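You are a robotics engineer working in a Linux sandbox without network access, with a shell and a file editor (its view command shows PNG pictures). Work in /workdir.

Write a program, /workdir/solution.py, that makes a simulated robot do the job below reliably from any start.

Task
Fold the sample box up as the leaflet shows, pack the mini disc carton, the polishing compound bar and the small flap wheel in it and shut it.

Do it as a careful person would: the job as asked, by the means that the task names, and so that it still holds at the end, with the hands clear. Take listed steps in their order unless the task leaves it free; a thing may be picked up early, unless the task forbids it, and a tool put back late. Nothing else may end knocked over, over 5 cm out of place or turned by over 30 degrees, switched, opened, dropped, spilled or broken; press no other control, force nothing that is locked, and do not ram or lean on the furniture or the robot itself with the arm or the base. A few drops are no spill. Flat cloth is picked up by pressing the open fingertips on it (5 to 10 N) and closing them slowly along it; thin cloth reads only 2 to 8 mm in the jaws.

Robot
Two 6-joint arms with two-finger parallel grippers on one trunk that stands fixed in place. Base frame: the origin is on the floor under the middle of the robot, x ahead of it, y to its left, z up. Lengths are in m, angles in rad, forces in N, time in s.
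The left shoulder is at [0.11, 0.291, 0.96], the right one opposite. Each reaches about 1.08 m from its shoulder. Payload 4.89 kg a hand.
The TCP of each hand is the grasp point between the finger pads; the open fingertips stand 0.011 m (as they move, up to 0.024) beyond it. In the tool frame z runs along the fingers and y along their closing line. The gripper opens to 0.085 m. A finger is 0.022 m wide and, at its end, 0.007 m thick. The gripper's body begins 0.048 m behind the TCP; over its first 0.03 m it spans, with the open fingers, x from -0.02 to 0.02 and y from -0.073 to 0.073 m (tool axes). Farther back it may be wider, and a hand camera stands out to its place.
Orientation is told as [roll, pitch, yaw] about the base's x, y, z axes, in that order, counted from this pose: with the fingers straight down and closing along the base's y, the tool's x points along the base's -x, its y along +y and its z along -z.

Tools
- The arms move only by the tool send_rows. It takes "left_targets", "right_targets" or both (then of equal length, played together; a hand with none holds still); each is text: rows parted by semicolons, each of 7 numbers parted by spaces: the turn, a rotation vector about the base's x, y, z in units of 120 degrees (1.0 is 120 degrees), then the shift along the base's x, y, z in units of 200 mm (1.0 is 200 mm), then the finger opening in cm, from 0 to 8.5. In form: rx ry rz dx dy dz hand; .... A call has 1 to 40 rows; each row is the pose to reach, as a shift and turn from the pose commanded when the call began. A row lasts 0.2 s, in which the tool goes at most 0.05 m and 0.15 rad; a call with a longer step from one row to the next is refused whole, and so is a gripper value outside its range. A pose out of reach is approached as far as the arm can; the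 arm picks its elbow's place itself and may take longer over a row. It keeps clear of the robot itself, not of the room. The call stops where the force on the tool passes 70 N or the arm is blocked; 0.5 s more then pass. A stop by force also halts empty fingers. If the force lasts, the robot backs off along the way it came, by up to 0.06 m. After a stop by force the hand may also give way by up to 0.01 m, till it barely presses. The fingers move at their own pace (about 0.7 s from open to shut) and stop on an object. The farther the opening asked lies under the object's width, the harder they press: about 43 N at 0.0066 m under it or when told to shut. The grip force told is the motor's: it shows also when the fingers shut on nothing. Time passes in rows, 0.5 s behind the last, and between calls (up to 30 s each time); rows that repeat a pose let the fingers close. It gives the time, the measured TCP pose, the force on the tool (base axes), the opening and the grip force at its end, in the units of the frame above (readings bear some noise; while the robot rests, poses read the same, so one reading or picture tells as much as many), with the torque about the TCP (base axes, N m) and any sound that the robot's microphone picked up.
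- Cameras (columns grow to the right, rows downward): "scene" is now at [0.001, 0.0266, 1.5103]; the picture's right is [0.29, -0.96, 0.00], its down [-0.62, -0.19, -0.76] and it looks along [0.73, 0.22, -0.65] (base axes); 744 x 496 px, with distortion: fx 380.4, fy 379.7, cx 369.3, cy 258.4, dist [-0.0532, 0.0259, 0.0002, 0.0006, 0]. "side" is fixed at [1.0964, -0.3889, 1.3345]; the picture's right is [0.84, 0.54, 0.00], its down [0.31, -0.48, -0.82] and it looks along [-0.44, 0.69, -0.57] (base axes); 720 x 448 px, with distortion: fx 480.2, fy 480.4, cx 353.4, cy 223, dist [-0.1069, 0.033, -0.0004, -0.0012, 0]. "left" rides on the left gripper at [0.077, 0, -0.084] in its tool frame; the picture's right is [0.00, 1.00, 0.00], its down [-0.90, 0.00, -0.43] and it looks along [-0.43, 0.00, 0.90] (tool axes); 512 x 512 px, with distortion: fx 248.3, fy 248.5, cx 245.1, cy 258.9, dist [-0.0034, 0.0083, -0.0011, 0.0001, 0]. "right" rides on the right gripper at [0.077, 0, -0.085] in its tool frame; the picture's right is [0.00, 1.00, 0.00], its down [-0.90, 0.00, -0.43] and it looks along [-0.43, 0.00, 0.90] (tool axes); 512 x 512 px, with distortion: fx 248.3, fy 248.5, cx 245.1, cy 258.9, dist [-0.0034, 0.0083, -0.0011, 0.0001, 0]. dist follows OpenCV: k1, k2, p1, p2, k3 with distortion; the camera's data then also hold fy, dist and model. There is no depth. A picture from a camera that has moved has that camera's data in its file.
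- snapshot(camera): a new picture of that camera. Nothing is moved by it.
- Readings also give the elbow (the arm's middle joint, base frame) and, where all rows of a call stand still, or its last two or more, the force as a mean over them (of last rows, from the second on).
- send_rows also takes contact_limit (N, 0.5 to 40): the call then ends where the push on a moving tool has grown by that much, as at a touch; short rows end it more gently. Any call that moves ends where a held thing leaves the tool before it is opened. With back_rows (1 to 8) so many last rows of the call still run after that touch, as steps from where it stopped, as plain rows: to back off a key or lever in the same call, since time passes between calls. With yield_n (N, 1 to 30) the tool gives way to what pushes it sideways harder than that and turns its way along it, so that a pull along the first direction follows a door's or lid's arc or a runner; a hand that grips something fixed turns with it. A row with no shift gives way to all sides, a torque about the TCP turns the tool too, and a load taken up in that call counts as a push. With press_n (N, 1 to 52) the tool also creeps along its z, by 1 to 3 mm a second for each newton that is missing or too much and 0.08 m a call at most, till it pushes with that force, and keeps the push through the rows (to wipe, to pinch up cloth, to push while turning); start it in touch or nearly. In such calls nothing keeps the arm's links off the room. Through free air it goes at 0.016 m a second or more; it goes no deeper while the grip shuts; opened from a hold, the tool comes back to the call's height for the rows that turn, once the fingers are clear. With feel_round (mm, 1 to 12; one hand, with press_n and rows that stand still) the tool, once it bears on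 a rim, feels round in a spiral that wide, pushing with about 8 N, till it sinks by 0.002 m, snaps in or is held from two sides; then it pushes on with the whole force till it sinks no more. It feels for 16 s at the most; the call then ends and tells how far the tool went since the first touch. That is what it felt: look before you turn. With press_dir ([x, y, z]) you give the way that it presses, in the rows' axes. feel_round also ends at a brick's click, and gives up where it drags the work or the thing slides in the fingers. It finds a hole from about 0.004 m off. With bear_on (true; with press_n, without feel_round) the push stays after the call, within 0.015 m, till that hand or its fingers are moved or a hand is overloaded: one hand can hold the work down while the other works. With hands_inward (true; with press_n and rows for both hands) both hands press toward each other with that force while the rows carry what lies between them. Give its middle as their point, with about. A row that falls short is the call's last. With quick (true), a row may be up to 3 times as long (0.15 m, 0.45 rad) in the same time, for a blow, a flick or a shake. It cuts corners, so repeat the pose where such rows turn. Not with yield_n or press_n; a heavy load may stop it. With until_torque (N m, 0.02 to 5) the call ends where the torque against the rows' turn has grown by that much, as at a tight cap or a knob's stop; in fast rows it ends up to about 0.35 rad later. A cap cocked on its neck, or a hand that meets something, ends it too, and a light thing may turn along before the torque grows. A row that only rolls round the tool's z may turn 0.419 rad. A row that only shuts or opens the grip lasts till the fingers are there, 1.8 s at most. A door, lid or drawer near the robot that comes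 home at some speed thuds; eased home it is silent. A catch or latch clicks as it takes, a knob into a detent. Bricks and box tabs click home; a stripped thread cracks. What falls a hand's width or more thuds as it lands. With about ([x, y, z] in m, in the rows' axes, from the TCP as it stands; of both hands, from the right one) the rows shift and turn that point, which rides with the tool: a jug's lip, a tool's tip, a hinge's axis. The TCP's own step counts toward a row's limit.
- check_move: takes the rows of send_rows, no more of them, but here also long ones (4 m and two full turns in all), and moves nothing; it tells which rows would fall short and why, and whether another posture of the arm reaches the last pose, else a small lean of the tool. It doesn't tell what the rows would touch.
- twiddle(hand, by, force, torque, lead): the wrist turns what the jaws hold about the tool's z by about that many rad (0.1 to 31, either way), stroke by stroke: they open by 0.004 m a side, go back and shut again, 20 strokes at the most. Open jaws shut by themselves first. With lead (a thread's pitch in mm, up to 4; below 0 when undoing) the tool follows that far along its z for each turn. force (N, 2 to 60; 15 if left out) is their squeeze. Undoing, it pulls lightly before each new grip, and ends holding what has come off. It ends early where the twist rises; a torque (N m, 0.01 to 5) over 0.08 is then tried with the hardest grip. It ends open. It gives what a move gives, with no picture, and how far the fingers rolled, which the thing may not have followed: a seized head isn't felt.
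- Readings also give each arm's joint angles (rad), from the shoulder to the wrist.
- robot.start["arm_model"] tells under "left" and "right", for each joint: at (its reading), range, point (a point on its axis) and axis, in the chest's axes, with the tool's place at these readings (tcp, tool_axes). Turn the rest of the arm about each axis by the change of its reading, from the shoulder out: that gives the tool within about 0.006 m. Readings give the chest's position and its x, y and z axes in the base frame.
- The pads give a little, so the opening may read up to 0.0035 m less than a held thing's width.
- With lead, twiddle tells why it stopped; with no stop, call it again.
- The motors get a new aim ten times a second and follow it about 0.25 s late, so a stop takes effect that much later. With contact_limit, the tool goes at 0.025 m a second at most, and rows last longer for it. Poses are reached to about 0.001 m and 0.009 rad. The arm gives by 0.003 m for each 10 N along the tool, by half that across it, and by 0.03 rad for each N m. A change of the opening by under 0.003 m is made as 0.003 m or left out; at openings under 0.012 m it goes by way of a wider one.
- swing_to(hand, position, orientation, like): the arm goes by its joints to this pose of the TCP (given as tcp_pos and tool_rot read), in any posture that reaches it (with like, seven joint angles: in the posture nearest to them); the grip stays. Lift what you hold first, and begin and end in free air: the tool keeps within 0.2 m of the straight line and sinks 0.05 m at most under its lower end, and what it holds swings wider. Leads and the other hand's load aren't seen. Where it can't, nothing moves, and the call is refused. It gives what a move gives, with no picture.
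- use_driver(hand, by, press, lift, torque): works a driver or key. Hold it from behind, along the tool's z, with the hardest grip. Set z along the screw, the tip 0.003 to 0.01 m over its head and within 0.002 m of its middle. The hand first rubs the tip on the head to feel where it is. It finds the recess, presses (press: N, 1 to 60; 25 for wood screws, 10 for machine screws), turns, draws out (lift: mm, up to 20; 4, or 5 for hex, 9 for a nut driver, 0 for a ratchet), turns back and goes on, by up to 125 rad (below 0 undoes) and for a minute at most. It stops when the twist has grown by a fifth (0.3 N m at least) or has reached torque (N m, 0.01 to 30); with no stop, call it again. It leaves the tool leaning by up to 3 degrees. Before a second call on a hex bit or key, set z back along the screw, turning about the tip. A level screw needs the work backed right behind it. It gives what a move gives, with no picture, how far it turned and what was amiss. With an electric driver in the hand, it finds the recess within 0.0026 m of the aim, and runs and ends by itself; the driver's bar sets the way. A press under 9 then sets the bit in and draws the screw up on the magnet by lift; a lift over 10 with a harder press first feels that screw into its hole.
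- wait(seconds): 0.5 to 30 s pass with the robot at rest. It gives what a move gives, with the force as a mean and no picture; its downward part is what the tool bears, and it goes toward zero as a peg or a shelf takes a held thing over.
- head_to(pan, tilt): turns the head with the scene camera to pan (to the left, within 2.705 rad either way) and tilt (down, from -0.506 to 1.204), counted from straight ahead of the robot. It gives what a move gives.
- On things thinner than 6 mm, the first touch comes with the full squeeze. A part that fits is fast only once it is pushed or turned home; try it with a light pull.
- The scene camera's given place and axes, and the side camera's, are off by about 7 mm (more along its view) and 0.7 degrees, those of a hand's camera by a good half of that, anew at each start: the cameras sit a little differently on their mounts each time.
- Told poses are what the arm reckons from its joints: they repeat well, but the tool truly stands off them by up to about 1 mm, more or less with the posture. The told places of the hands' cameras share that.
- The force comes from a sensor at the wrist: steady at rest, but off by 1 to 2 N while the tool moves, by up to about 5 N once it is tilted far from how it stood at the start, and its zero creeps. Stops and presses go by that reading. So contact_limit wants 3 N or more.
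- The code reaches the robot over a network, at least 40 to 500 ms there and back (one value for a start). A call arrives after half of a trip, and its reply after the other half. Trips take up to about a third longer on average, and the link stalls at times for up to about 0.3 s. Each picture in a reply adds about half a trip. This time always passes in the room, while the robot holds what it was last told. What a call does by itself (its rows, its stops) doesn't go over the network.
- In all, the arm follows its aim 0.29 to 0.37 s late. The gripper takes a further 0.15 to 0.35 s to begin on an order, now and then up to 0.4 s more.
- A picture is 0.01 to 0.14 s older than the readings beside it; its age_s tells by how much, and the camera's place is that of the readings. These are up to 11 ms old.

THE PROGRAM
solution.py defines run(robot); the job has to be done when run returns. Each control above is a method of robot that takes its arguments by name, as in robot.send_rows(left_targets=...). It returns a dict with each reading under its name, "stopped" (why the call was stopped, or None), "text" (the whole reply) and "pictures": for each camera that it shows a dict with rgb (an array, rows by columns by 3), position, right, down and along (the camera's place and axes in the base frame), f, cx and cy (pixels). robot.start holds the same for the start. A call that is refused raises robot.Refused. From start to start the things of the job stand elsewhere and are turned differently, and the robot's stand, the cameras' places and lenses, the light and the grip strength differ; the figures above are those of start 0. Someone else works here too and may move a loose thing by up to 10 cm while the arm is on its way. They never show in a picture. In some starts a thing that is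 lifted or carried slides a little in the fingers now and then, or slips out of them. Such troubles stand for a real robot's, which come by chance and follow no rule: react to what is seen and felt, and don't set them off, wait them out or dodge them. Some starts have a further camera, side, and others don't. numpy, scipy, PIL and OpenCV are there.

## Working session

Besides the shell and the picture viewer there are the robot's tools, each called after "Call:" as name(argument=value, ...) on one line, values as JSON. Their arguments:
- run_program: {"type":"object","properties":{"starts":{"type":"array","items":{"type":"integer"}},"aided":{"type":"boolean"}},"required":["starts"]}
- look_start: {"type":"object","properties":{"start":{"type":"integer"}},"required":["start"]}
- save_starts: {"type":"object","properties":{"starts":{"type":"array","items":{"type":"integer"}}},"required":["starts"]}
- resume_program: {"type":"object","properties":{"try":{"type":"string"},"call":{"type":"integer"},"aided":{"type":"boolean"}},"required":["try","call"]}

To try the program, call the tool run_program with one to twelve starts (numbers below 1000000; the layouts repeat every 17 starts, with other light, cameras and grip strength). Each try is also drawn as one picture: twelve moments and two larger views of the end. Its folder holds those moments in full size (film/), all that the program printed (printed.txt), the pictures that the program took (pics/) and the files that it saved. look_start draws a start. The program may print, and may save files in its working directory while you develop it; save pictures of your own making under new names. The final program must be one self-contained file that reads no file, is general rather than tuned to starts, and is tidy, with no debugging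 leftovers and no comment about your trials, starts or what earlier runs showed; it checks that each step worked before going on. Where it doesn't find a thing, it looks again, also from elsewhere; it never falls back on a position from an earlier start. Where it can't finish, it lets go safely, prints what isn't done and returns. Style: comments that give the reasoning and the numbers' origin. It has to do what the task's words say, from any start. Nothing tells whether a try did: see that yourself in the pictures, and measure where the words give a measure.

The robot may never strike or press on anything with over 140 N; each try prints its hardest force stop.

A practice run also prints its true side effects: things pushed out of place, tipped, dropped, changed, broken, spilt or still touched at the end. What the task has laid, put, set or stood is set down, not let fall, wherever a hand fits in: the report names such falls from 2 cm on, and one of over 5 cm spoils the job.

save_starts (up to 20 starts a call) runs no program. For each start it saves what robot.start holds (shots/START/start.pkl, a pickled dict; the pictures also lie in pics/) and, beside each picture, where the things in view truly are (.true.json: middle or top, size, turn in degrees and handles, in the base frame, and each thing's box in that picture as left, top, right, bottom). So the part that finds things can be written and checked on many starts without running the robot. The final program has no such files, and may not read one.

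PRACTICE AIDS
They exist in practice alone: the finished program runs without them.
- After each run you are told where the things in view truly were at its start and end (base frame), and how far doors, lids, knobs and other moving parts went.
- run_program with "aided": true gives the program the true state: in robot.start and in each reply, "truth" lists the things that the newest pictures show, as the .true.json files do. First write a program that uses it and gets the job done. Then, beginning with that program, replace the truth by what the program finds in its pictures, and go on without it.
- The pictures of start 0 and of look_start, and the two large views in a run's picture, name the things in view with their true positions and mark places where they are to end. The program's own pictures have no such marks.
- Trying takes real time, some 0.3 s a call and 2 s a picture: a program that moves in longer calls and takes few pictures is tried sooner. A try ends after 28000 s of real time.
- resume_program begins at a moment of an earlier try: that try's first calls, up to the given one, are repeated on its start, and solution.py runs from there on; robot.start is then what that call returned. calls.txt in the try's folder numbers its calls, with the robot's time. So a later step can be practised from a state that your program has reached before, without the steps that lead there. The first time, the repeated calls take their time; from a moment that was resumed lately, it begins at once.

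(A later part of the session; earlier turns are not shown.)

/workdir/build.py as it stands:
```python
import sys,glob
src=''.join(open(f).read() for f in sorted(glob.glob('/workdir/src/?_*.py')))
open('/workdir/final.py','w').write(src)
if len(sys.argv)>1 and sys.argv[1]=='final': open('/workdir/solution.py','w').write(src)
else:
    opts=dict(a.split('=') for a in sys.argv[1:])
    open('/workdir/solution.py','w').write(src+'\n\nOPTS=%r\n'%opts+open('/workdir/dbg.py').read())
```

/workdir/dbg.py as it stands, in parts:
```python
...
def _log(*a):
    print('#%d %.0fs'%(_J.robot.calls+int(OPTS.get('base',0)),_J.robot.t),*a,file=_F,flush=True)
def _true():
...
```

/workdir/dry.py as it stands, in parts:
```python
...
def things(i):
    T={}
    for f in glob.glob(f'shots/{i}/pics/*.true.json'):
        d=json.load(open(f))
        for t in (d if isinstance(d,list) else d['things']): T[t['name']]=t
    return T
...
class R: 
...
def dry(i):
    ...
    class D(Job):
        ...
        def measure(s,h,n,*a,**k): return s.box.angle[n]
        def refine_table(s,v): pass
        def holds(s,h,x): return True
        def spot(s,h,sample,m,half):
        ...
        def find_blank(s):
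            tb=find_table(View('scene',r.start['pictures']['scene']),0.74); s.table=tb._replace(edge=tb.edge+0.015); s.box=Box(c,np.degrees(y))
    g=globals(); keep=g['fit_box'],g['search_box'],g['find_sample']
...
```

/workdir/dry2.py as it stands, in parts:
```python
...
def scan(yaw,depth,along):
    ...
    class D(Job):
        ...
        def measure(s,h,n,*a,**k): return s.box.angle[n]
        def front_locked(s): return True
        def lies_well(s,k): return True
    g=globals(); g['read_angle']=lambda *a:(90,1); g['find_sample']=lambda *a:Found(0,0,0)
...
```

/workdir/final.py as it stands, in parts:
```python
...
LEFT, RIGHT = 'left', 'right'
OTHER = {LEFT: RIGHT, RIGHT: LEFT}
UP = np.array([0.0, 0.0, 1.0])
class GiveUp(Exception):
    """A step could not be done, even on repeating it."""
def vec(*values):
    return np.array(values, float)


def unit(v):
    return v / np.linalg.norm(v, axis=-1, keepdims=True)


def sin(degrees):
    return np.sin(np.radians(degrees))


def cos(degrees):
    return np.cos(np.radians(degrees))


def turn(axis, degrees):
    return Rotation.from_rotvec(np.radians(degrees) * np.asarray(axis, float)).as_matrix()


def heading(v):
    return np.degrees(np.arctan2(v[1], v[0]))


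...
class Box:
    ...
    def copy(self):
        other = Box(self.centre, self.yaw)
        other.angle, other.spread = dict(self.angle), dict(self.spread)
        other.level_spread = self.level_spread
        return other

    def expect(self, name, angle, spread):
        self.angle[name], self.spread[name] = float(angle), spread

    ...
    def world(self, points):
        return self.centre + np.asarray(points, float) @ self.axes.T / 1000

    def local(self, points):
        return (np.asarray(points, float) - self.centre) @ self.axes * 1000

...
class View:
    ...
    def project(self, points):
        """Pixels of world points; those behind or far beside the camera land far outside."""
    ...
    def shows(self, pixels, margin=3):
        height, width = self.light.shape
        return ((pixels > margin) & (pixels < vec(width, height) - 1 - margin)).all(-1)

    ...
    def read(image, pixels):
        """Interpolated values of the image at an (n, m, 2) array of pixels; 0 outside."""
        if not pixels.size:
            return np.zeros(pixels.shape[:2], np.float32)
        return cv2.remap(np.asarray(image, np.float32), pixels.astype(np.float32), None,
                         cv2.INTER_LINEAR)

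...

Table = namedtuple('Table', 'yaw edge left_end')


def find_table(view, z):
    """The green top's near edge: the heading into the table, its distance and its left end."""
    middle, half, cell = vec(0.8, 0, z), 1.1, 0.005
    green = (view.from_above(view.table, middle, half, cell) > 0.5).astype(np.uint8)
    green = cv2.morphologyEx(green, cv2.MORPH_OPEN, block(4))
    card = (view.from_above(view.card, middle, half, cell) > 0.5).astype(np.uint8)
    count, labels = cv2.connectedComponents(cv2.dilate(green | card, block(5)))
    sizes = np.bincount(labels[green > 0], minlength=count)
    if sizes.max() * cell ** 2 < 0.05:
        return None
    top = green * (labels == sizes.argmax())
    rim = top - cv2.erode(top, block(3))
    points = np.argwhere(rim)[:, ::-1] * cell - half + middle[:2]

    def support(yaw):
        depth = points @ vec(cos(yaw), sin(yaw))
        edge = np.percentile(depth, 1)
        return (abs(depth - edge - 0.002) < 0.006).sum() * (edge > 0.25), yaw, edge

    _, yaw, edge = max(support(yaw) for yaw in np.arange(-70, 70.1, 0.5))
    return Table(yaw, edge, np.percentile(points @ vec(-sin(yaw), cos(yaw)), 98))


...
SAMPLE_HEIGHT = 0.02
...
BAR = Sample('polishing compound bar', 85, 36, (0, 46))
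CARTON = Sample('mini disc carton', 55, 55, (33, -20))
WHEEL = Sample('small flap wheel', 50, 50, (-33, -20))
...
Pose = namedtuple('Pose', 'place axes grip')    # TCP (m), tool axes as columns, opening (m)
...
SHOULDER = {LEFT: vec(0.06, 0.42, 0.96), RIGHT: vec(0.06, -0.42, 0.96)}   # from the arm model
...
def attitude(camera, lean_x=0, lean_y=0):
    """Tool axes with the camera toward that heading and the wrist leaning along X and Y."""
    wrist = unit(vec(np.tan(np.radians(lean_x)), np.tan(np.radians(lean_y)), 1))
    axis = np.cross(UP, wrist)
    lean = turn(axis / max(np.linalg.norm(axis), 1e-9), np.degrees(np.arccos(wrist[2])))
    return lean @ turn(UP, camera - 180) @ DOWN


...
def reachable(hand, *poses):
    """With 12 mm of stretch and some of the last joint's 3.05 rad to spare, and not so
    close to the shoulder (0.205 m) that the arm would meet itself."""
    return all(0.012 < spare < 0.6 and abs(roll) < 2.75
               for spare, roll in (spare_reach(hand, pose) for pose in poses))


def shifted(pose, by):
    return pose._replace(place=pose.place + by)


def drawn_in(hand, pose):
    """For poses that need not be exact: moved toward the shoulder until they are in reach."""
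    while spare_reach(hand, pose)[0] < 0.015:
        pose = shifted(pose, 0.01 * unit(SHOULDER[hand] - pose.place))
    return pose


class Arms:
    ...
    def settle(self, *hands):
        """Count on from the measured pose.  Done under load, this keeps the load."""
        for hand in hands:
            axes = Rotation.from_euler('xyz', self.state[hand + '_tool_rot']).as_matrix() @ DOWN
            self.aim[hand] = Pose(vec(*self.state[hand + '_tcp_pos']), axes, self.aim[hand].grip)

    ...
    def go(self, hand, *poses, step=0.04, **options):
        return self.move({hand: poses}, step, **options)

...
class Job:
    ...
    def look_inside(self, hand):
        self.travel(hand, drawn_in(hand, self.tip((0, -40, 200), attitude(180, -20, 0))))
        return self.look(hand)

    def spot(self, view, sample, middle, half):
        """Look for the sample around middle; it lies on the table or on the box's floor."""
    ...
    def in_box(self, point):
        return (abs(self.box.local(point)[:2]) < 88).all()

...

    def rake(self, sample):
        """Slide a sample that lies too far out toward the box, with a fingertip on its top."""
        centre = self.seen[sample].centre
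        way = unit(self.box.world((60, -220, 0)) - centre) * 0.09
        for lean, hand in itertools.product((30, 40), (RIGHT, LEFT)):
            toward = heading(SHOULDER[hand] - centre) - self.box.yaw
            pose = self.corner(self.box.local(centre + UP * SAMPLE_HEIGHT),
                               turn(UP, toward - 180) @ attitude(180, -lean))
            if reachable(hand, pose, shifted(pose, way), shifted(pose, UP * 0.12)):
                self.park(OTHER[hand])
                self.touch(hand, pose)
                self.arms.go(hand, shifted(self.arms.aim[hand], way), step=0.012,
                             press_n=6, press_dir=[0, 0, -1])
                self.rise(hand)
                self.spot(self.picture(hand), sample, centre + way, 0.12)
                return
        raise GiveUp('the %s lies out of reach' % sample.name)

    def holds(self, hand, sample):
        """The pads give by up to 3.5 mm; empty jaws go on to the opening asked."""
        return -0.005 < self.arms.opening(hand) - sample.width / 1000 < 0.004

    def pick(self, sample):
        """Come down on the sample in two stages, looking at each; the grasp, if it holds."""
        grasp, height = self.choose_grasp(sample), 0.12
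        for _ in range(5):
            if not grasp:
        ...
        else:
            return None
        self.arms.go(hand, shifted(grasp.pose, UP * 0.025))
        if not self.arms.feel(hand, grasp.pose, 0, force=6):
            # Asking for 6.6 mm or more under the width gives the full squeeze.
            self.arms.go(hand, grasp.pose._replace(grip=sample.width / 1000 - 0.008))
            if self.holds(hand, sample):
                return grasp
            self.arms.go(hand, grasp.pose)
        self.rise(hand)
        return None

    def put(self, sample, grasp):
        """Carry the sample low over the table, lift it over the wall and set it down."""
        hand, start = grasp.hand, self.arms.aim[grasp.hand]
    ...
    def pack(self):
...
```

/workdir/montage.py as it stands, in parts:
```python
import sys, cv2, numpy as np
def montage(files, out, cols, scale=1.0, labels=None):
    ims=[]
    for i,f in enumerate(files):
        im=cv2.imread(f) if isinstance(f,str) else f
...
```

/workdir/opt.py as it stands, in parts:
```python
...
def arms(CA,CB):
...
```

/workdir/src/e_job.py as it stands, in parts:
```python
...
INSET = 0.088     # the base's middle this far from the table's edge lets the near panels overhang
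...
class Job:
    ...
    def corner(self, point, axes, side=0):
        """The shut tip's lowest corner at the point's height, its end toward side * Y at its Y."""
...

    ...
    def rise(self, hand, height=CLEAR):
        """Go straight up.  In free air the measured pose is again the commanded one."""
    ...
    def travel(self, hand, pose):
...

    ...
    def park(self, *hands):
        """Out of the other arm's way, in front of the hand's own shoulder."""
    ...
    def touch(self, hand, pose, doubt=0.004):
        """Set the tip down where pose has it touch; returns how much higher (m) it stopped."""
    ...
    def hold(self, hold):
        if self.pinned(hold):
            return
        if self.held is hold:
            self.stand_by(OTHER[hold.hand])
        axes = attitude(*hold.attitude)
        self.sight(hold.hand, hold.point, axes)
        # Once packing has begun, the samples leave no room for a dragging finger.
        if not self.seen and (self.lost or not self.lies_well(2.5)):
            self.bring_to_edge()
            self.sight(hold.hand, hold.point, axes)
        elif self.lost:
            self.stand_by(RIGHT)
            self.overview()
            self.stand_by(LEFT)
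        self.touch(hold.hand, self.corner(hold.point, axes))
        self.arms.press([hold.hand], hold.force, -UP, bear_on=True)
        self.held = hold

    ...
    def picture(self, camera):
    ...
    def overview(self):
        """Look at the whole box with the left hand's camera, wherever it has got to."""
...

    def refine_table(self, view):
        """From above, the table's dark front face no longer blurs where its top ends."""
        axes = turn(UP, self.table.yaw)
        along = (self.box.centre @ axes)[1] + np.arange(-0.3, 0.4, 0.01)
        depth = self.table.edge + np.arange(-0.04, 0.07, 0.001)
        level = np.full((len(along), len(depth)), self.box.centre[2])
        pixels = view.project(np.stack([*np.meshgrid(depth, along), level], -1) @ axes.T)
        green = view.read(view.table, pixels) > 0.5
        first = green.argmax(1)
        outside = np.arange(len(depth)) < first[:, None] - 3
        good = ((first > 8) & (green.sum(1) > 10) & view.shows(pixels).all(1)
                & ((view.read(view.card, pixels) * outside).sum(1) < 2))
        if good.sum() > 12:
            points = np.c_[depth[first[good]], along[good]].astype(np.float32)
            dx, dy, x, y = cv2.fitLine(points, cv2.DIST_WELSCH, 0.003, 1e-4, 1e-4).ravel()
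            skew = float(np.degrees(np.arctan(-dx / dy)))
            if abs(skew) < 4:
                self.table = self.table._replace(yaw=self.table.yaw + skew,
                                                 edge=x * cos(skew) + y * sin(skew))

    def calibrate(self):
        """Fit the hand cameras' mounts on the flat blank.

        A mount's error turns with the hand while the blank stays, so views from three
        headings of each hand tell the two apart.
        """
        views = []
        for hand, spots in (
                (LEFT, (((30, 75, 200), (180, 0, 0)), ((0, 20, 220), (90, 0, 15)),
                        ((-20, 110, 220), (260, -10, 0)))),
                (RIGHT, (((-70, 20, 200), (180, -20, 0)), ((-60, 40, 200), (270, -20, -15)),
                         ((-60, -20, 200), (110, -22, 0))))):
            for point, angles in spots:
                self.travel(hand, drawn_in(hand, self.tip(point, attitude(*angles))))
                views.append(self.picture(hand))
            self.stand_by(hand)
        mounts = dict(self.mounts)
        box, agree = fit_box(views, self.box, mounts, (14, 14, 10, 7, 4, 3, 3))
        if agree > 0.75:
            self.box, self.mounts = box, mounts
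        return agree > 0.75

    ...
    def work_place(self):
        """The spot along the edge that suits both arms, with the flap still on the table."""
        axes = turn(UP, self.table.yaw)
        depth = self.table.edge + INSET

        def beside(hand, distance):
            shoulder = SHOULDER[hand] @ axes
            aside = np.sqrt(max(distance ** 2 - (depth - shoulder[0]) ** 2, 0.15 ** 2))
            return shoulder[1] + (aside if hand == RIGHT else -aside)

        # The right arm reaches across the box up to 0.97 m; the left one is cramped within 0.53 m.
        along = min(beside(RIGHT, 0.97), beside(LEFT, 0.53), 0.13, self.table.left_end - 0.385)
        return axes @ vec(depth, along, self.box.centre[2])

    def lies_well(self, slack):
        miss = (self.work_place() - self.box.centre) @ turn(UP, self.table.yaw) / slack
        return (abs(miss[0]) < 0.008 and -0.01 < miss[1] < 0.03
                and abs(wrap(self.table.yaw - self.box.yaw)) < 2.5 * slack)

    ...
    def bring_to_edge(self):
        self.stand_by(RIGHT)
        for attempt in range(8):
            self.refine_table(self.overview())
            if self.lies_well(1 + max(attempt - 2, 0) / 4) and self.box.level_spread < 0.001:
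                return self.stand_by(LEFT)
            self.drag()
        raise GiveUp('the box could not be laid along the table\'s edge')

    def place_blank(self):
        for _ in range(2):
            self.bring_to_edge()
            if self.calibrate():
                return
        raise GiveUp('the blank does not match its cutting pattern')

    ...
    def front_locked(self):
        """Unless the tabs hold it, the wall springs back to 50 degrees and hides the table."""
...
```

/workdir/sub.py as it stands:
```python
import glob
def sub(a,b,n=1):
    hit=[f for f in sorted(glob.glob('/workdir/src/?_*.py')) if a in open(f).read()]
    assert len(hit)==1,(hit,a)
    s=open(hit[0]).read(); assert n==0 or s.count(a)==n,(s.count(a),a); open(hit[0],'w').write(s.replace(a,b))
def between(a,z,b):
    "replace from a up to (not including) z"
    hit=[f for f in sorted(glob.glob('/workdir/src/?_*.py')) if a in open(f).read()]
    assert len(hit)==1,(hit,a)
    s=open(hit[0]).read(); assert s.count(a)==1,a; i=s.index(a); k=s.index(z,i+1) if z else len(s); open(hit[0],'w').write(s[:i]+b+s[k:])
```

```bash
cd /workdir; python3 - <<'E'
from sub import *
between('''    def refine_table(self, view):''','''    def calibrate(self):''','''    def measure_table(self):
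        """The head sees the table's edge only to 2 or 3 cm, so look at it from straight above."""
        axes = turn(UP, self.table.yaw)
        above = self.work_place() + axes @ vec(0, 0.2, 0.3)
        self.travel(LEFT, drawn_in(LEFT, Pose(above, axes @ attitude(180), 0.0)))
        view = self.picture(LEFT)
        along = (above @ axes)[1] + np.arange(-0.4, 0.4, 0.01)
        depth = self.table.edge + np.arange(-0.06, 0.08, 0.001)
        level = np.full((len(along), len(depth)), self.box.centre[2])
        pixels = view.project(np.stack([*np.meshgrid(depth, along), level], -1) @ axes.T)
        green, card = (view.read(image, pixels) > 0.5 for image in (view.table, view.card))
        # Counted from the outside, each line across the edge turns green where the top begins.
        first = (green.cumsum(1) - 0.5 * np.arange(len(depth))).argmin(1) + 1
        outside = np.arange(len(depth)) < first[:, None] - 3
        good = ((first > 8) & (green.sum(1) > 15) & view.shows(pixels).all(1)
                & ((card & outside).sum(1) < 2))
        if good.sum() > 12:
            points = np.c_[depth[first[good]], along[good]].astype(np.float32)
            dx, dy, x, y = cv2.fitLine(points, cv2.DIST_WELSCH, 0.003, 1e-4, 1e-4).ravel()
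            skew = float(np.degrees(np.arctan(-dx / dy)))
            if abs(skew) < 4:
                left_end = along[(green | card).sum(1) > 15].max() - x * sin(skew)
                self.table = Table(self.table.yaw + skew, x * cos(skew) + y * sin(skew), left_end)

''')
sub('''Table = namedtuple('Table', 'yaw edge left_end')


def find_table(view, z):
    """The green top's near edge: the heading into the table, its distance and its left end."""''','''# The heading into the table, and how far ahead its near edge and how far left its end lie (m).
Table = namedtuple('Table', 'yaw edge left_end')


def find_table(view, z):
    """The green top's near edge.  Its left end is left open, since an arm may hide it."""''')
sub('''    return Table(yaw, edge, np.percentile(points @ vec(-sin(yaw), cos(yaw)), 98))''','''    return Table(yaw, edge, np.inf)''')
between('''        """The spot along the edge that suits both arms''','''    def lies_well''','''        """The spot at the edge that suits both arms, with the flap still on the table."""
        axes = turn(UP, self.table.yaw)
        left, right = SHOULDER[LEFT] @ axes, SHOULDER[RIGHT] @ axes
        # The right arm works on the box up to 0.945 m ahead of its shoulder and 0.97 m from it.
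        # The left one is cramped within 0.54 m.  The holding fingers need 0.06 m of table.
        depth = self.table.edge + np.clip(right[0] + 0.945 - self.table.edge, 0.06, INSET)

        def aside(shoulder, distance):
            return np.sqrt(max(distance ** 2 - (depth - shoulder[0]) ** 2, 0.15 ** 2))

        along = min(right[1] + aside(right, 0.97), left[1] - aside(left, 0.54), 0.13,
                    self.table.left_end - 0.37)
        return axes @ vec(depth, along, self.box.centre[2])

''')
sub('''            self.refine_table(self.overview())
''','''            self.overview()
''')
sub('''    def place_blank(self):
''','''    def place_blank(self):
        self.park(RIGHT)
        self.overview()
        self.measure_table()
''')
for f in('dbg.py','dry.py'):
    s=open(f).read().replace('refine_table(s,v)','measure_table(s)').replace('refine_table','measure_table'); open(f,'w').write(s)
s=open('dry.py').read().replace("        def holds(s,h,x)","        def front_locked(s): return True\n        def holds(s,h,x)").replace("tb._replace(edge=tb.edge+0.015)","tb"); s=s.replace("        def measure_table(s): pass\n","        def measure_table(s): axes=turn(UP,s.table.yaw); s.travel(LEFT,drawn_in(LEFT,Pose(s.work_place()+axes@vec(0,0.2,0.3),axes@attitude(180),0.0)))\n"); open('dry.py','w').write(s)
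E
grep -n "def overview" -A14 src/e_job.py; python3 dry.py 0 7 10 231 214 248 5 16 1
```

```text
193:    def overview(self):
194-        """Look at the whole box with the left hand's camera, wherever it has got to."""
195-        for height in (200, 300):
196-            square = turn(UP, self.table.yaw - self.box.yaw)
197-            above = self.tip(vec(0, 75, height) + square @ vec(30, 0, 0), square @ attitude(180))
198-            self.travel(LEFT, drawn_in(LEFT, above))
199-            view = self.picture(LEFT)
200-            box, score = search_box(view, self.box, 0.15, self.box.yaw + np.arange(-40, 41, 4))
201-            box, agree = fit_box([view], box, {LEFT: self.mounts[LEFT]})
202-            if agree > 0.7:
203-                self.box, self.lost = box, False
204-                return view
205-        raise GiveUp('the box was lost from view')
206-
207-    def measure_table(self):
start 0    mini disc ('left', 22, 0)    polishing ('left', 22, -5)    small fla ('right', 22, 0)
start 7    mini disc ('right', 22, 0)    polishing None    polishing ('left', 15, 0)    small fla None    small fla ('left', 22, 0)
  fold_wings/fold_up/lift_edge flap                          CRAMP 0.596l
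  fold_wings/fold_up/lift_edge/press flap                    CRAMP 0.596l
  fold_wings/fold_up/overfold flap                           CRAMP 0.606l
  shut/raise_lid                                             CRAMP 0.605l
  shut/tuck_lid                                              CRAMP 0.607l
start 10    mini disc ('left', 15, 0)    polishing ('left', 15, 0)    small fla ('left', 22, 0)
start 231    mini disc ('left', 15, 0)    polishing ('left', 15, 0)    small fla ('left', 22, 0)
start 214    mini disc ('left', 15, 0)    polishing ('left', 15, 0)    small fla ('left', 22, 0)
start 248    mini disc ('left', 15, 0)    polishing ('left', 15, 0)    small fla ('left', 22, 0)
start 5    mini disc ('right', 15, 0)    polishing ('right', 15, 0)    small fla ('right', 15, 0)
start 16    mini disc ('right', 15, 0)    polishing ('right', 15, 0)    small fla ('right', 15, 0)
start 1    mini disc ('right', 15, 0)    polishing ('right', 15, 0)    small fla ('right', 15, 0)
```

```bash
cd /workdir; python3 - <<'E'
from sub import *
sub('''        # Counted from the outside, each line across the edge turns green where the top begins.
        first = (green.cumsum(1) - 0.5 * np.arange(len(depth))).argmin(1) + 1
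''','''        # Counted from the outside, each line across the edge turns green where the top begins.
        first = green.argmax(1)
''')
sub('''                self.box, self.lost = box, False
                return view
''','''                self.box, self.lost = box, False
                return
''')
sub("The left one is cramped within 0.54 m.","The left one is cramped within 0.55 m.")
sub("aside(left, 0.54)","aside(left, 0.55)")
E
cat > tt2.py <<'E'
import sys; sys.argv=sys.argv[:1]
exec(open('dry.py').read())
for i in [0,204,221,238,255,7,211,228,245,10,214,231,248,1,2,3,4,5,6,8,9,11,12,13,14,15,16]:
    T=things(i); yaw=45 if i%17 in(0,7,10) else 0; A=turn(UP,yaw)
    print(i,*['%s(%.2f %.2f)'%(n[:3],*(vec(*T[n]['centre'])@A)[:2]) for n in('sample box',CARTON.name,BAR.name,WHEEL.name) if n in T])
E
python3 tt2.py; python3 dry.py 0 7 10 211 228
```

```text
0 sam(0.78 -0.28) min(0.90 -0.55) pol(0.70 -0.64) sma(0.70 -0.54)
204 sam(0.78 -0.28) min(0.90 -0.55) pol(0.70 -0.64) sma(0.70 -0.54)
221 sam(0.78 -0.28) min(0.90 -0.55) pol(0.70 -0.64) sma(0.70 -0.54)
238 sam(0.78 -0.28) min(0.90 -0.55) pol(0.70 -0.64) sma(0.70 -0.54)
255 sam(0.78 -0.28) min(0.90 -0.55) pol(0.70 -0.64) sma(0.70 -0.54)
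7 sam(0.76 -0.31) min(0.68 -0.59) pol(0.83 -0.62) sma(0.69 -0.73)
211 sam(0.76 -0.31) min(0.68 -0.59) pol(0.83 -0.62) sma(0.69 -0.73)
228 sam(0.76 -0.31) min(0.68 -0.59) pol(0.83 -0.62) sma(0.69 -0.73)
245 sam(0.76 -0.31) min(0.68 -0.59) pol(0.83 -0.62) sma(0.69 -0.73)
10 sam(0.80 -0.23) min(0.77 -0.49) pol(0.68 -0.54) sma(0.77 -0.61)
214 sam(0.80 -0.23) min(0.77 -0.49) pol(0.68 -0.54) sma(0.77 -0.61)
231 sam(0.80 -0.23) min(0.77 -0.49) pol(0.68 -0.54) sma(0.77 -0.61)
248 sam(0.80 -0.23) min(0.77 -0.49) pol(0.68 -0.54) sma(0.77 -0.61)
1 sam(0.76 -0.20) min(0.67 -0.52) pol(0.86 -0.51) sma(0.92 -0.40)
2 sam(0.80 -0.12) min(0.69 -0.40) pol(0.94 -0.54) sma(0.90 -0.42)
3 sam(0.79 -0.11) min(0.68 -0.36) pol(0.77 -0.45) sma(0.86 -0.54)
4 sam(0.82 -0.12) min(0.73 -0.48) pol(0.81 -0.39) sma(1.00 -0.40)
5 sam(0.82 -0.07) min(0.98 -0.35) pol(0.72 -0.44) sma(0.86 -0.43)
6 sam(0.77 -0.12) min(0.69 -0.39) pol(0.81 -0.46) sma(0.98 -0.40)
8 sam(0.79 -0.10) min(0.71 -0.40) pol(0.82 -0.39) sma(0.73 -0.49)
9 sam(0.84 -0.12) min(0.66 -0.27) pol(0.86 -0.42) sma(0.95 -0.35)
11 sam(0.79 -0.04) min(0.78 -0.47) pol(0.86 -0.40) sma(0.71 -0.32)
12 sam(0.74 -0.03) min(0.80 -0.48) pol(1.04 -0.34) sma(0.82 -0.35)
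13 sam(0.73 -0.07) min(0.68 -0.40) pol(0.84 -0.46) sma(0.89 -0.33)
14 sam(0.74 -0.09) min(0.65 -0.41) pol(0.82 -0.40) sma(0.92 -0.50)
15 sam(0.74 -0.12) min(0.71 -0.38) pol(0.84 -0.52) sma(0.92 -0.40)
16 sam(0.79 -0.06) min(0.72 -0.38) pol(0.89 -0.52) sma(0.97 -0.40)
start 0    mini disc ('left', 22, 0)    polishing ('left', 22, -5)    small fla ('right', 22, 0)
start 7    mini disc ('right', 22, 0)    polishing None    polishing ('left', 15, 0)    small fla None    small fla ('left', 22, 0)
  fold_wings/fold_up/overfold flap                           CRAMP 0.604l
  shut/raise_lid                                             CRAMP 0.603l
  shut/tuck_lid                                              CRAMP 0.607l
start 10    mini disc ('left', 15, 0)    polishing ('left', 15, 0)    small fla ('left', 22, 0)
start 211    mini disc ('right', 22, 0)    polishing None    polishing ('left', 15, 0)    small fla None    small fla ('left', 22, 0)
start 228    mini disc ('right', 22, 0)    polishing None    polishing ('left', 15, 0)    small fla None    small fla ('left', 22, 0)
  fold_wings/fold_up/overfold flap                           CRAMP 0.598l
  shut/raise_lid                                             CRAMP 0.597l
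  shut/tuck_lid                                              CRAMP 0.600l
```

```bash
cd /workdir; ls runs/064_start106/pics/*.png | tail -22 | xargs -n1 basename | tr '\n' ' '; tail -75 runs/064_start106/calls.txt | awk '{printf "%s:%s ",$1,substr($4,1,4)}'; python3 montage.py /tmp/m.png 4 0.6 $(ls runs/064_start106/pics/*.png | tail -16)
```

```text
316_right.png 318_right.png 327_right.png 334_right.png 337_right.png 339_right.png 348_right.png 355_right.png 358_right.png 360_right.png 366_right.png 377_right.png 380_right.png 382_right.png 391_right.png 393_right.png 403_right.png 405_right.png 414_right.png 416_right.png 425_right.png 427_right.png 312:snap 313:send 314:snap 315:send 316:send 317:send 318:send 319:send 320:snap 321:send 322:send 323:send 324:send 325:send 326:send 327:send 328:send 329:send 330:snap 331:send 332:send 333:snap 334:send 335:snap 336:send 337:send 338:send 339:send 340:send 341:send 342:send 343:send 344:snap 345:send 346:snap 347:send 348:send 349:send 350:send 351:send 352:send 353:send 354:send 355:snap 356:send 357:snap 358:send 359:send 360:send 361:send 362:send 363:send 364:send 365:send 366:snap 367:send 368:snap 369:send 370:send 371:send 372:send 373:send 374:send 375:send 376:send 377:snap 378:send 379:snap 380:send 381:send 382:send 383:send 384:send 385:send 386:send 
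```

View /tmp/m.png

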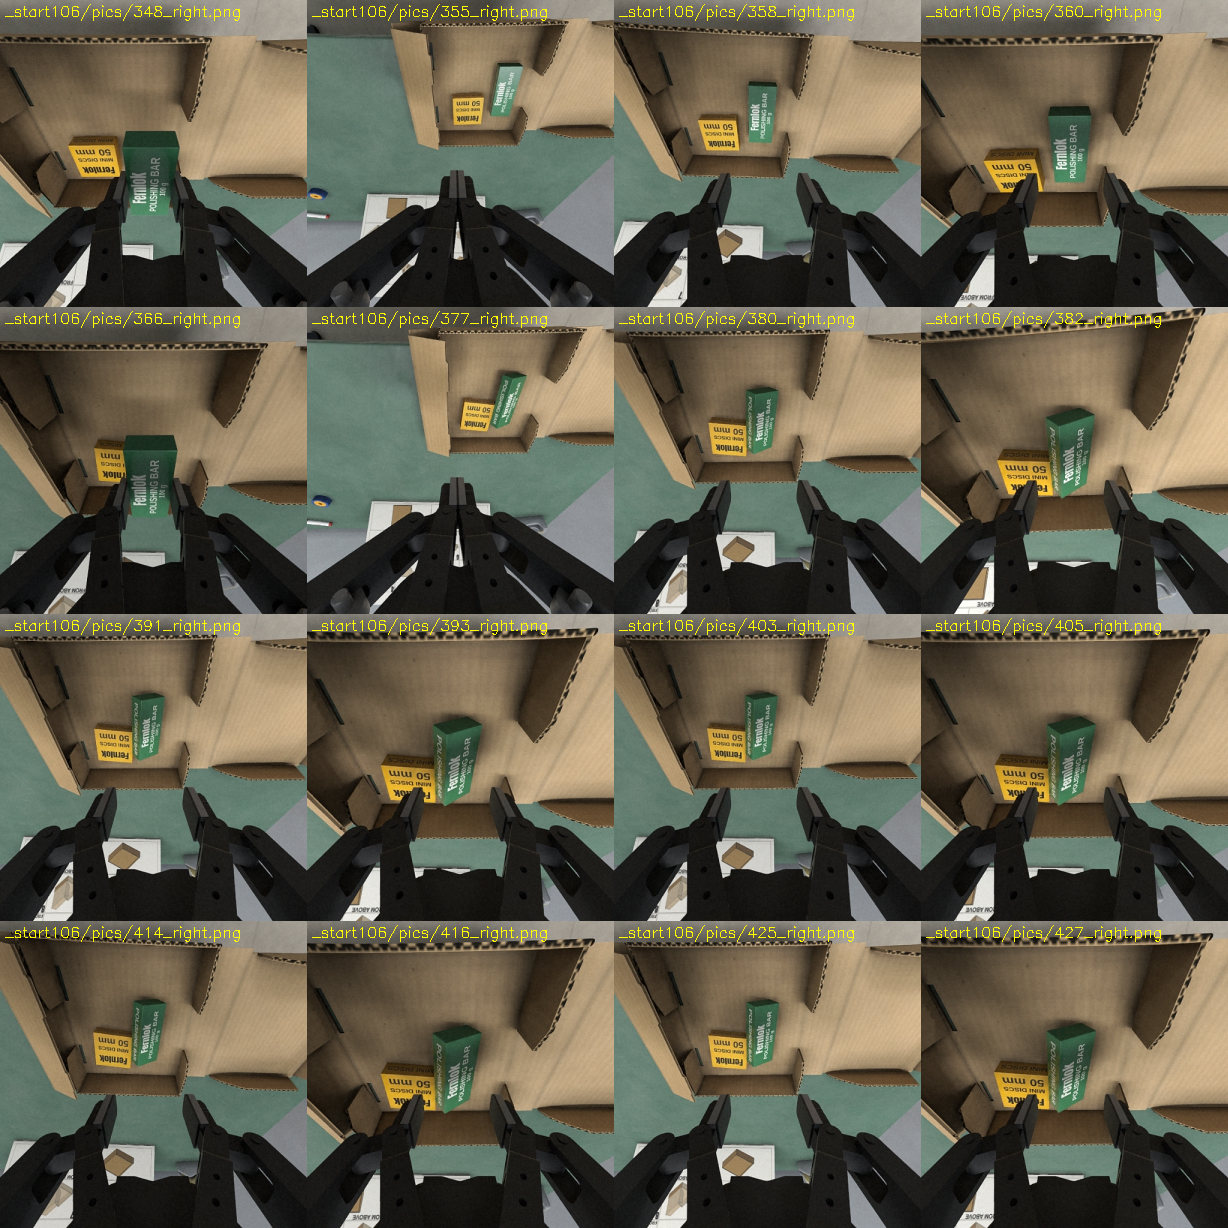

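```bash
cd /workdir; python3 - <<'E'
from sub import *
between('''    def rake(self, sample):''','''    def holds(self''','''    def rake(self, sample):
        """Slide a sample that cannot be gripped where it lies, with a fingertip on its top.

        On the table it goes toward a spot before the box, in the box toward its slot.
        """
        centre = self.seen[sample].centre
        inside = self.in_box(centre)
        way = (self.box.world((*sample.slot, 0) if inside else (60, -220, 0)) - centre) * (1, 1, 0)
        way *= 0.09 / max(np.linalg.norm(way), 0.09)
        # One that leans on something is up to 25 mm higher than one that lies flat.
        top = self.box.local(centre + UP * (SAMPLE_HEIGHT + 0.012))
        for lean, hand in itertools.product((15, 22) if inside else (30, 40), (RIGHT, LEFT)):
            toward = heading(SHOULDER[hand] - centre) - self.box.yaw
            pose = self.corner(top, turn(UP, toward - 180) @ attitude(180, -lean))
            if reachable(hand, pose, shifted(pose, way), shifted(pose, UP * 0.11)):
                self.park(OTHER[hand])
                self.touch(hand, pose, 0.013)
                self.arms.go(hand, shifted(self.arms.aim[hand], way), step=0.006,
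                             press_n=6, press_dir=[0, 0, -1])
                self.arms.settle(hand)
                self.rise(hand)
                self.spot(self.picture(hand), sample, centre + way, 0.12)
                return
        raise GiveUp('the %s lies out of reach' % sample.name)

''')
sub('''            self.arms.go(hand, grasp.pose)
        self.rise(hand)
        return None
''','''            self.arms.go(hand, grasp.pose)
        # It leans on something, or a finger has no room beside it.
        self.rise(hand)
        self.rake(sample)
        return None
''')
open('exp.py','a').write('''
def lean1(j):
    a=j.arms
    for cam in('side','scene','right'):
        try: j.robot.snapshot(camera=cam)
        except Exception: continue
        t=_true()
        if t and np.isfinite(list(t.angle.values())).sum()>=11: break
    j.box=t.copy(); j.box.level_spread=0.0003
    for n,v in t.angle.items(): j.box.expect(n,v if np.isfinite(v) else 90,2)
    _log(t.angle,t.yaw)
    j.table=Table(0.0,0.565,0.6)
    for h in a.aim: a.aim[h]=a.aim[h]._replace(grip=0.0)
    view=j.look_inside(RIGHT)
    for s in(CARTON,BAR): j.spot(view,s,j.box.world((0,0,0)),0.1)
    j.pack()
''')
E
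python3 build.py exp=lean1
```

```text
(no output)
```

Call:
resume_program(try="064_start106", call=330, aided=true)

```text
start 106: the program ran to its end; ended at 919 s after 143 calls; force stops 0; side effects: none; picture: runs/077_start106/film.png
truly, at the start (base frame, m): sample box middle [0.817, -0.115, 0.741], turned 14.0 degrees; mini disc carton middle [0.731, -0.478, 0.75], turned -128.0 degrees; sample box inside top [0.817, -0.113, 0.743], turned 14.0 degrees; polishing compound bar middle [0.805, -0.389, 0.75], turned -166.0 degrees; small flap wheel middle [1.003, -0.396, 0.75], turned -159.0 degrees; sample box left lid wing middle [0.661, 0.076, 0.741], turned to 0.0 degrees (shut 90.0, open 0.0); sample box left back ear middle [0.677, -0.034, 0.741], turned to 0.0 degrees (shut 90.0, open 0.0); sample box lid middle [0.765, 0.098, 0.741], turned to 0.0 degrees (shut 90.0, open 0.0); sample box back wall middle [0.791, -0.006, 0.741], turned to -0.0 degrees (shut 90.0, open 0.0); sample box lid flap middle [0.741, 0.197, 0.741], turned to 0.0 degrees (shut 90.0, open 0.0); sample box left side middle [0.703, -0.143, 0.741], turned to 0.0 degrees (shut 90.0, open 0.0); sample box right lid wing middle [0.868, 0.126, 0.741], turned to 0.0 degrees (shut 90.0, open 0.0); sample box right back ear middle [0.904, 0.021, 0.741], turned to 0.0 degrees (shut 90.0, open 0.0); sample box left front ear middle [0.73, -0.252, 0.741], turned to -0.0 degrees (shut 90.0, open 0.0); sample box right side middle [0.931, -0.087, 0.741], turned to 0.0 degrees (shut 90.0, open 0.0); sample box front wall middle [0.844, -0.224, 0.741], turned to -0.0 degrees (shut 90.0, open 0.0)
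truly, at the end (base frame, m): sample box middle [0.648, 0.122, 0.741], turned 0.0 degrees; mini disc carton middle [0.682, 0.092, 0.753], turned -90.0 degrees; sample box inside top [0.648, 0.124, 0.743], turned 0.0 degrees; polishing compound bar middle [0.644, 0.161, 0.753], turned -176.0 degrees; small flap wheel middle [1.003, -0.396, 0.75], turned -159.0 degrees; sample box left back ear middle [0.585, 0.206, 0.767], turned to 88.5 degrees (shut 90.0, open 0.0); sample box right back ear middle [0.711, 0.207, 0.768], turned to 87.8 degrees (shut 90.0, open 0.0); sample box left side middle [0.557, 0.122, 0.767], turned to 89.8 degrees (shut 90.0, open 0.0); sample box right side middle [0.741, 0.123, 0.767], turned to 88.5 degrees (shut 90.0, open 0.0); sample box back wall middle [0.648, 0.235, 0.742], turned to 0.0 degrees (shut 90.0, open 0.0); sample box inner wall middle [0.649, 0.025, 0.799], turned to 64.5 degrees (shut 90.0, open 0.0); sample box left front ear middle [0.587, 0.037, 0.767], turned to 87.3 degrees (shut 90.0, open 0.0); sample box right front ear middle [0.712, 0.038, 0.768], turned to 87.0 degrees (shut 90.0, open 0.0); sample box wall top middle [0.649, 0.003, 0.784], turned to 37.4 degrees (shut 90.0, open 0.0); sample box front wall middle [0.649, 0.019, 0.761], turned to 50.4 degrees (shut 90.0, open 0.0); sample box lid middle [0.647, 0.342, 0.742], turned to -0.0 degrees (shut 90.0, open 0.0)
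truly, parts that move: sample box left lid wing turns from 90 (shut) to 0 (open) degrees: 0 at the start, -0.8 to 167.7 on the way, 99.9 at the end; sample box left back ear turns from 90 (shut) to 0 (open) degrees: 0 at the start, 0 to 88.8 on the way, 88.5 at the end; sample box lid turns from 90 (shut) to 0 (open) degrees: 0 at the start, -0.7 to 0.2 on the way, -0 at the end; sample box back wall turns from 90 (shut) to 0 (open) degrees: -0 at the start, -0.2 to 1.1 on the way, 0 at the end; sample box lid flap turns from 90 (shut) to 0 (open) degrees: 0 at the start, 0 to 116.3 on the way, 68 at the end; sample box left side turns from 90 (shut) to 0 (open) degrees: 0 at the start, 0 to 90.6 on the way, 89.8 at the end; sample box right lid wing turns from 90 (shut) to 0 (open) degrees: 0 at the start, 0 to 165.2 on the way, 98.5 at the end; sample box right back ear turns from 90 (shut) to 0 (open) degrees: 0 at the start, 0 to 88.1 on the way, 87.8 at the end
Traceback (most recent call last):
  File "<string>", line 173, in lean1
  File "solution.py", line 1442, in pack
    raise GiveUp('the %s could not be packed' % sample.name)
<run_path>.GiveUp: the polishing compound bar could not be packed
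```

```bash
cd /workdir; cat runs/077*/log.txt | cut -c1-200
```

```text
#1 0s {'front wall': 50.8, 'wall top': 37.5, 'inner wall': 64.6, 'back wall': 0.0, 'lid': nan, 'flap': nan, 'near side': 89.9, 'near front ear': 87.3, 'near back ear': 88.5, 'near wing': 99.9, 'far si
#3 704s look right ->   err [-0.4, 3.3, 0.0] 0.1 y0.3 | A=51 B=38 C=65 ns=90 nfe=87 nbe=88 nw=100 fs=89 ffe=87 fbe=88 
#3 704s spot mini disc carton 0.1 -> F([31.0, -26.0] 84 0.91) d [-1.0, 1.0] 0 z0.753 tilt0 err [-0.4, 3.3, 0.0] 0.1 y0.3 |  
#3 704s spot polishing compound bar 0.1 -> F([7.0, 25.0] 177 0.82) d [4.0, 3.0] 1 z0.762 tilt37 err [-0.4, 3.3, 0.0] 0.1 y0.3 |  
#6 708s spot polishing compound bar 0.14 -> F([7.0, 25.0] 177 0.84) d [4.0, 3.0] 1 z0.762 tilt37 err [-0.4, 3.4, 0.0] 0.1 y0.3 |  
#8 711s spot polishing compound bar 0.14 -> F([7.0, 26.0] 177 0.73) d [4.0, 4.0] 1 z0.762 tilt37 err [-0.4, 3.4, 0.0] 0.1 y0.3 |  
#20 732s touch right 0.013 -> 0.003242  err [-0.5, 3.7, 0.0] 0.0 y0.4 |  
#23 735s spot polishing compound bar 0.12 -> F([4.0, 24.0] -0 0.86) d [1.0, 3.0] 3 z0.762 tilt36 err [-0.5, 3.7, 0.0] 0.0 y0.4 |  
#23 735s rake polishing compound bar ->   err [-0.5, 3.7, 0.0] 0.0 y0.4 |  
#23 735s pick polishing compound bar ->  w [0.0, 0.0] gf [20.3, 20.8] err [-0.5, 3.7, 0.0] 0.0 y0.4 |  
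#26 739s spot polishing compound bar 0.14 -> F([7.0, 24.0] -0 0.81) d [4.0, 3.0] 3 z0.762 tilt36 err [-0.5, 3.7, 0.0] 0.0 y0.4 |  
#28 741s spot polishing compound bar 0.14 -> F([7.0, 26.0] 3 0.74) d [4.0, 5.0] 6 z0.762 tilt36 err [-0.5, 3.7, 0.0] 0.0 y0.4 |  
#40 762s touch right 0.013 -> 0.001342  err [-0.4, 4.2, 0.0] 0.1 y0.3 |  
#43 765s spot polishing compound bar 0.12 -> F([3.0, 23.0] -0 0.86) d [1.0, 4.0] 2 z0.762 tilt36 err [-0.4, 4.2, 0.0] 0.1 y0.3 |  
#43 765s rake polishing compound bar ->   err [-0.4, 4.2, 0.0] 0.1 y0.3 |  
#43 765s pick polishing compound bar ->  w [0.0, 0.0] gf [21.5, 21.0] err [-0.4, 4.2, 0.0] 0.1 y0.3 |  
#46 769s spot polishing compound bar 0.14 -> F([5.0, 23.0] -0 0.82) d [3.0, 4.0] 2 z0.762 tilt36 err [-0.4, 4.2, 0.0] 0.1 y0.3 |  
#48 771s spot polishing compound bar 0.14 -> F([6.0, 25.0] 3 0.74) d [4.0, 6.0] 5 z0.762 tilt36 err [-0.4, 4.2, 0.0] 0.1 y0.3 |  
#60 792s touch right 0.013 -> 0.001842  err [-0.1, 4.4, 0.0] 0.0 y0.4 |  
#63 795s spot polishing compound bar 0.12 -> F([3.0, 22.0] -0 0.87) d [1.0, 3.0] 2 z0.762 tilt35 err [-0.1, 4.4, 0.0] 0.0 y0.4 |  
#63 795s rake polishing compound bar ->   err [-0.1, 4.4, 0.0] 0.0 y0.4 |  
#63 795s pick polishing compound bar ->  w [0.0, 0.0] gf [21.1, 20.8] err [-0.1, 4.4, 0.0] 0.0 y0.4 |  
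#66 799s spot polishing compound bar 0.14 -> F([6.0, 23.0] -0 0.83) d [4.0, 4.0] 2 z0.762 tilt35 err [-0.1, 4.4, 0.0] 0.0 y0.4 |  
#68 802s spot polishing compound bar 0.14 -> F([6.0, 23.0] -0 0.76) d [4.0, 4.0] 2 z0.762 tilt35 err [-0.1, 4.4, 0.0] 0.0 y0.4 |  
#80 823s touch right 0.013 -> 0.001642  err [-0.1, 4.4, 0.0] 0.0 y0.4 |  
#83 826s spot polishing compound bar 0.12 -> F([2.0, 20.0] -0 0.87) d [1.0, 2.0] 1 z0.761 tilt35 err [-0.1, 4.4, 0.0] 0.0 y0.4 |  
#83 826s rake polishing compound bar ->   err [-0.1, 4.4, 0.0] 0.0 y0.4 |  
#83 826s pick polishing compound bar ->  w [0.0, 0.0] gf [21.2, 20.3] err [-0.1, 4.4, 0.0] 0.0 y0.4 |  
#86 830s spot polishing compound bar 0.14 -> F([4.0, 21.0] -0 0.84) d [3.0, 3.0] 1 z0.761 tilt35 err [-0.1, 4.4, 0.0] 0.0 y0.4 |  
#88 832s spot polishing compound bar 0.14 -> F([4.0, 23.0] -0 0.75) d [3.0, 5.0] 1 z0.761 tilt35 err [-0.1, 4.4, 0.0] 0.0 y0.4 |  
#100 854s touch right 0.013 -> 0.001842  err [-0.5, 4.7, 0.0] 0.0 y0.4 |  
#103 856s spot polishing compound bar 0.12 -> F([2.0, 20.0] -0 0.87) d [1.0, 3.0] 1 z0.761 tilt34 err [-0.5, 4.7, 0.0] 0.0 y0.4 |  
#103 856s rake polishing compound bar ->   err [-0.5, 4.7, 0.0] 0.0 y0.4 |  
#103 856s pick polishing compound bar ->  w [0.0, 0.0] gf [20.8, 20.5] err [-0.5, 4.7, 0.0] 0.0 y0.4 |  
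#106 861s spot polishing compound bar 0.14 -> F([5.0, 21.0] -0 0.82) d [4.0, 4.0] 1 z0.761 tilt34 err [-0.5, 4.7, 0.0] 0.0 y0.4 |  
#108 863s spot polishing compound bar 0.14 -> F([5.0, 21.0] -0 0.76) d [4.0, 4.0] 1 z0.761 tilt34 err [-0.5, 4.7, 0.0] 0.0 y0.4 |  
#120 884s touch right 0.013 -> 0.001842  err [-0.5, 5.0, 0.0] 0.0 y0.4 |  
#123 887s spot polishing compound bar 0.12 -> F([2.0, 19.0] -0 0.87) d [1.0, 3.0] 1 z0.761 tilt34 err [-0.5, 5.0, 0.0] 0.0 y0.4 |  
#123 887s rake polishing compound bar ->   err [-0.5, 5.0, 0.0] 0.0 y0.4 |  
#123 887s pick polishing compound bar ->  w [0.0, 0.0] gf [21.0, 19.8] err [-0.5, 5.0, 0.0] 0.0 y0.4 |  
#126 891s spot polishing compound bar 0.14 -> F([4.0, 20.0] -0 0.82) d [3.0, 4.0] 1 z0.761 tilt34 err [-0.5, 5.0, 0.0] 0.0 y0.4 |  
#128 894s spot polishing compound bar 0.14 -> F([5.0, 20.0] -0 0.76) d [4.0, 4.0] 1 z0.761 tilt34 err [-0.5, 5.0, 0.0] 0.0 y0.4 |  
#140 916s touch right 0.013 -> -0.01166  err [-0.4, 5.2, 0.0] 0.1 y0.3 |  
#143 919s spot polishing compound bar 0.12 -> F([-6.0, 38.0] -0 0.74) d [-2.0, 4.0] -4 z0.753 tilt0 err [-0.1, 4.4, 0.0] 0.0 y0.4 |  
#143 919s rake polishing compound bar ->   err [-0.1, 4.4, 0.0] 0.0 y0.4 |  
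#143 919s pick polishing compound bar ->  w [0.0, 0.0] gf [21.3, 19.1] err [-0.1, 4.4, 0.0] 0.0 y0.4 |  
Traceback (most recent call last):
  File "solution.py", line 1671, in run
    exec(open('/workdir/exp.py').read(),globals()); j=Job(robot); globals()[OPTS['exp']](j)
                                                                  ~~~~~~~~~~~~~~~~~~~~~~^^^
  File "<string>", line 173, in lean1
  File "solution.py", line 1442, in pack
    raise GiveUp('the %s could not be packed' % sample.name)
<run_path>.GiveUp: the polishing compound bar could not be packed
#143 919s END err [-0.1, 4.4, 0.0] 0.0 y0.4 | A=50 B=37 C=64 ns=90 nfe=87 nbe=88 fs=88 ffe=87 fbe=88
```

```bash
cd /workdir; python3 - <<'E'
from sub import *
sub('''        # One that leans on something is up to 25 mm higher than one that lies flat.
        top = self.box.local(centre + UP * (SAMPLE_HEIGHT + 0.012))
        for lean, hand in itertools.product((15, 22) if inside else (30, 40), (RIGHT, LEFT)):
            toward = heading(SHOULDER[hand] - centre) - self.box.yaw
''','''        # One that leans on its neighbour is up to 25 mm higher than one that lies flat, and
        # only its raised edge gives the tip a hold.
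        edge = centre - inside * unit(way) * (sample.width / 2000 - 0.005)
        top = self.box.local(edge + UP * (SAMPLE_HEIGHT + 0.012))
        for lean, hand in itertools.product((15, 22) if inside else (30, 40), (RIGHT, LEFT)):
            toward = 180 if inside else heading(SHOULDER[hand] - centre) - self.box.yaw
''')
E
python3 build.py exp=lean1
```

```text
(no output)
```

Call:
resume_program(try="064_start106", call=330, aided=true)

```text
start 106: the program ran to its end; ended at 805 s after 67 calls; force stops 0; side effects: none; picture: runs/078_start106/film.png
truly, at the start (base frame, m): sample box middle [0.817, -0.115, 0.741], turned 14.0 degrees; mini disc carton middle [0.731, -0.478, 0.75], turned -128.0 degrees; sample box inside top [0.817, -0.113, 0.743], turned 14.0 degrees; polishing compound bar middle [0.805, -0.389, 0.75], turned -166.0 degrees; small flap wheel middle [1.003, -0.396, 0.75], turned -159.0 degrees; sample box left lid wing middle [0.661, 0.076, 0.741], turned to 0.0 degrees (shut 90.0, open 0.0); sample box left back ear middle [0.677, -0.034, 0.741], turned to 0.0 degrees (shut 90.0, open 0.0); sample box lid middle [0.765, 0.098, 0.741], turned to 0.0 degrees (shut 90.0, open 0.0); sample box back wall middle [0.791, -0.006, 0.741], turned to -0.0 degrees (shut 90.0, open 0.0); sample box lid flap middle [0.741, 0.197, 0.741], turned to 0.0 degrees (shut 90.0, open 0.0); sample box left side middle [0.703, -0.143, 0.741], turned to 0.0 degrees (shut 90.0, open 0.0); sample box right lid wing middle [0.868, 0.126, 0.741], turned to 0.0 degrees (shut 90.0, open 0.0); sample box right back ear middle [0.904, 0.021, 0.741], turned to 0.0 degrees (shut 90.0, open 0.0); sample box left front ear middle [0.73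, -0.252, 0.741], turned to -0.0 degrees (shut 90.0, open 0.0); sample box right side middle [0.931, -0.087, 0.741], turned to 0.0 degrees (shut 90.0, open 0.0); sample box front wall middle [0.844, -0.224, 0.741], turned to -0.0 degrees (shut 90.0, open 0.0)
truly, at the end (base frame, m): sample box middle [0.644, 0.129, 0.741], turned 0.0 degrees; mini disc carton middle [0.676, 0.103, 0.753], turned -93.0 degrees; sample box inside top [0.644, 0.13, 0.743], turned 0.0 degrees; polishing compound bar middle [0.65, 0.168, 0.753], turned 180.0 degrees; small flap wheel middle [0.612, 0.113, 0.753], turned -157.0 degrees; sample box lid flap middle [0.642, 0.437, 0.761], turned to 68.0 degrees (shut 90.0, open 0.0); sample box left lid wing middle [0.559, 0.351, 0.761], turned to 99.9 degrees (shut 90.0, open 0.0); sample box lid middle [0.642, 0.348, 0.742], turned to -0.0 degrees (shut 90.0, open 0.0); sample box right lid wing middle [0.726, 0.352, 0.761], turned to 98.4 degrees (shut 90.0, open 0.0); sample box wall top middle [0.644, 0.007, 0.783], turned to 36.6 degrees (shut 90.0, open 0.0); sample box inner wall middle [0.644, 0.028, 0.799], turned to 63.6 degrees (shut 90.0, open 0.0); sample box left front ear middle [0.582, 0.044, 0.767], turned to 87.3 degrees (shut 90.0, open 0.0); sample box front wall middle [0.644, 0.025, 0.76], turned to 47.4 degrees (shut 90.0, open 0.0); sample box back wall middle [0.643, 0.241, 0.742], turned to 0.0 degrees (shut 90.0, open 0.0); sample box left back ear middle [0.58, 0.212, 0.767], turned to 88.5 degrees (shut 90.0, open 0.0); sample box right back ear middle [0.707, 0.213, 0.768], turned to 87.8 degrees (shut 90.0, open 0.0)
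truly, parts that move: sample box left lid wing turns from 90 (shut) to 0 (open) degrees: 0 at the start, 0 to 99.9 on the way, 99.9 at the end; sample box left back ear turns from 90 (shut) to 0 (open) degrees: 0 at the start, 0 to 88.5 on the way, 88.5 at the end; sample box lid turns from 90 (shut) to 0 (open) degrees: 0 at the start, -0.1 to 0 on the way, -0 at the end; sample box back wall turns from 90 (shut) to 0 (open) degrees: -0 at the start, -0 to 0.1 on the way, 0 at the end; sample box lid flap turns from 90 (shut) to 0 (open) degrees: 0 at the start, 0 to 68 on the way, 68 at the end; sample box left side turns from 90 (shut) to 0 (open) degrees: 0 at the start, 0 to 89.9 on the way, 89.9 at the end; sample box right lid wing turns from 90 (shut) to 0 (open) degrees: 0 at the start, 0 to 98.4 on the way, 98.4 at the end; sample box right back ear turns from 90 (shut) to 0 (open) degrees: 0 at the start, 0 to 87.8 on the way, 87.8 at the end
```

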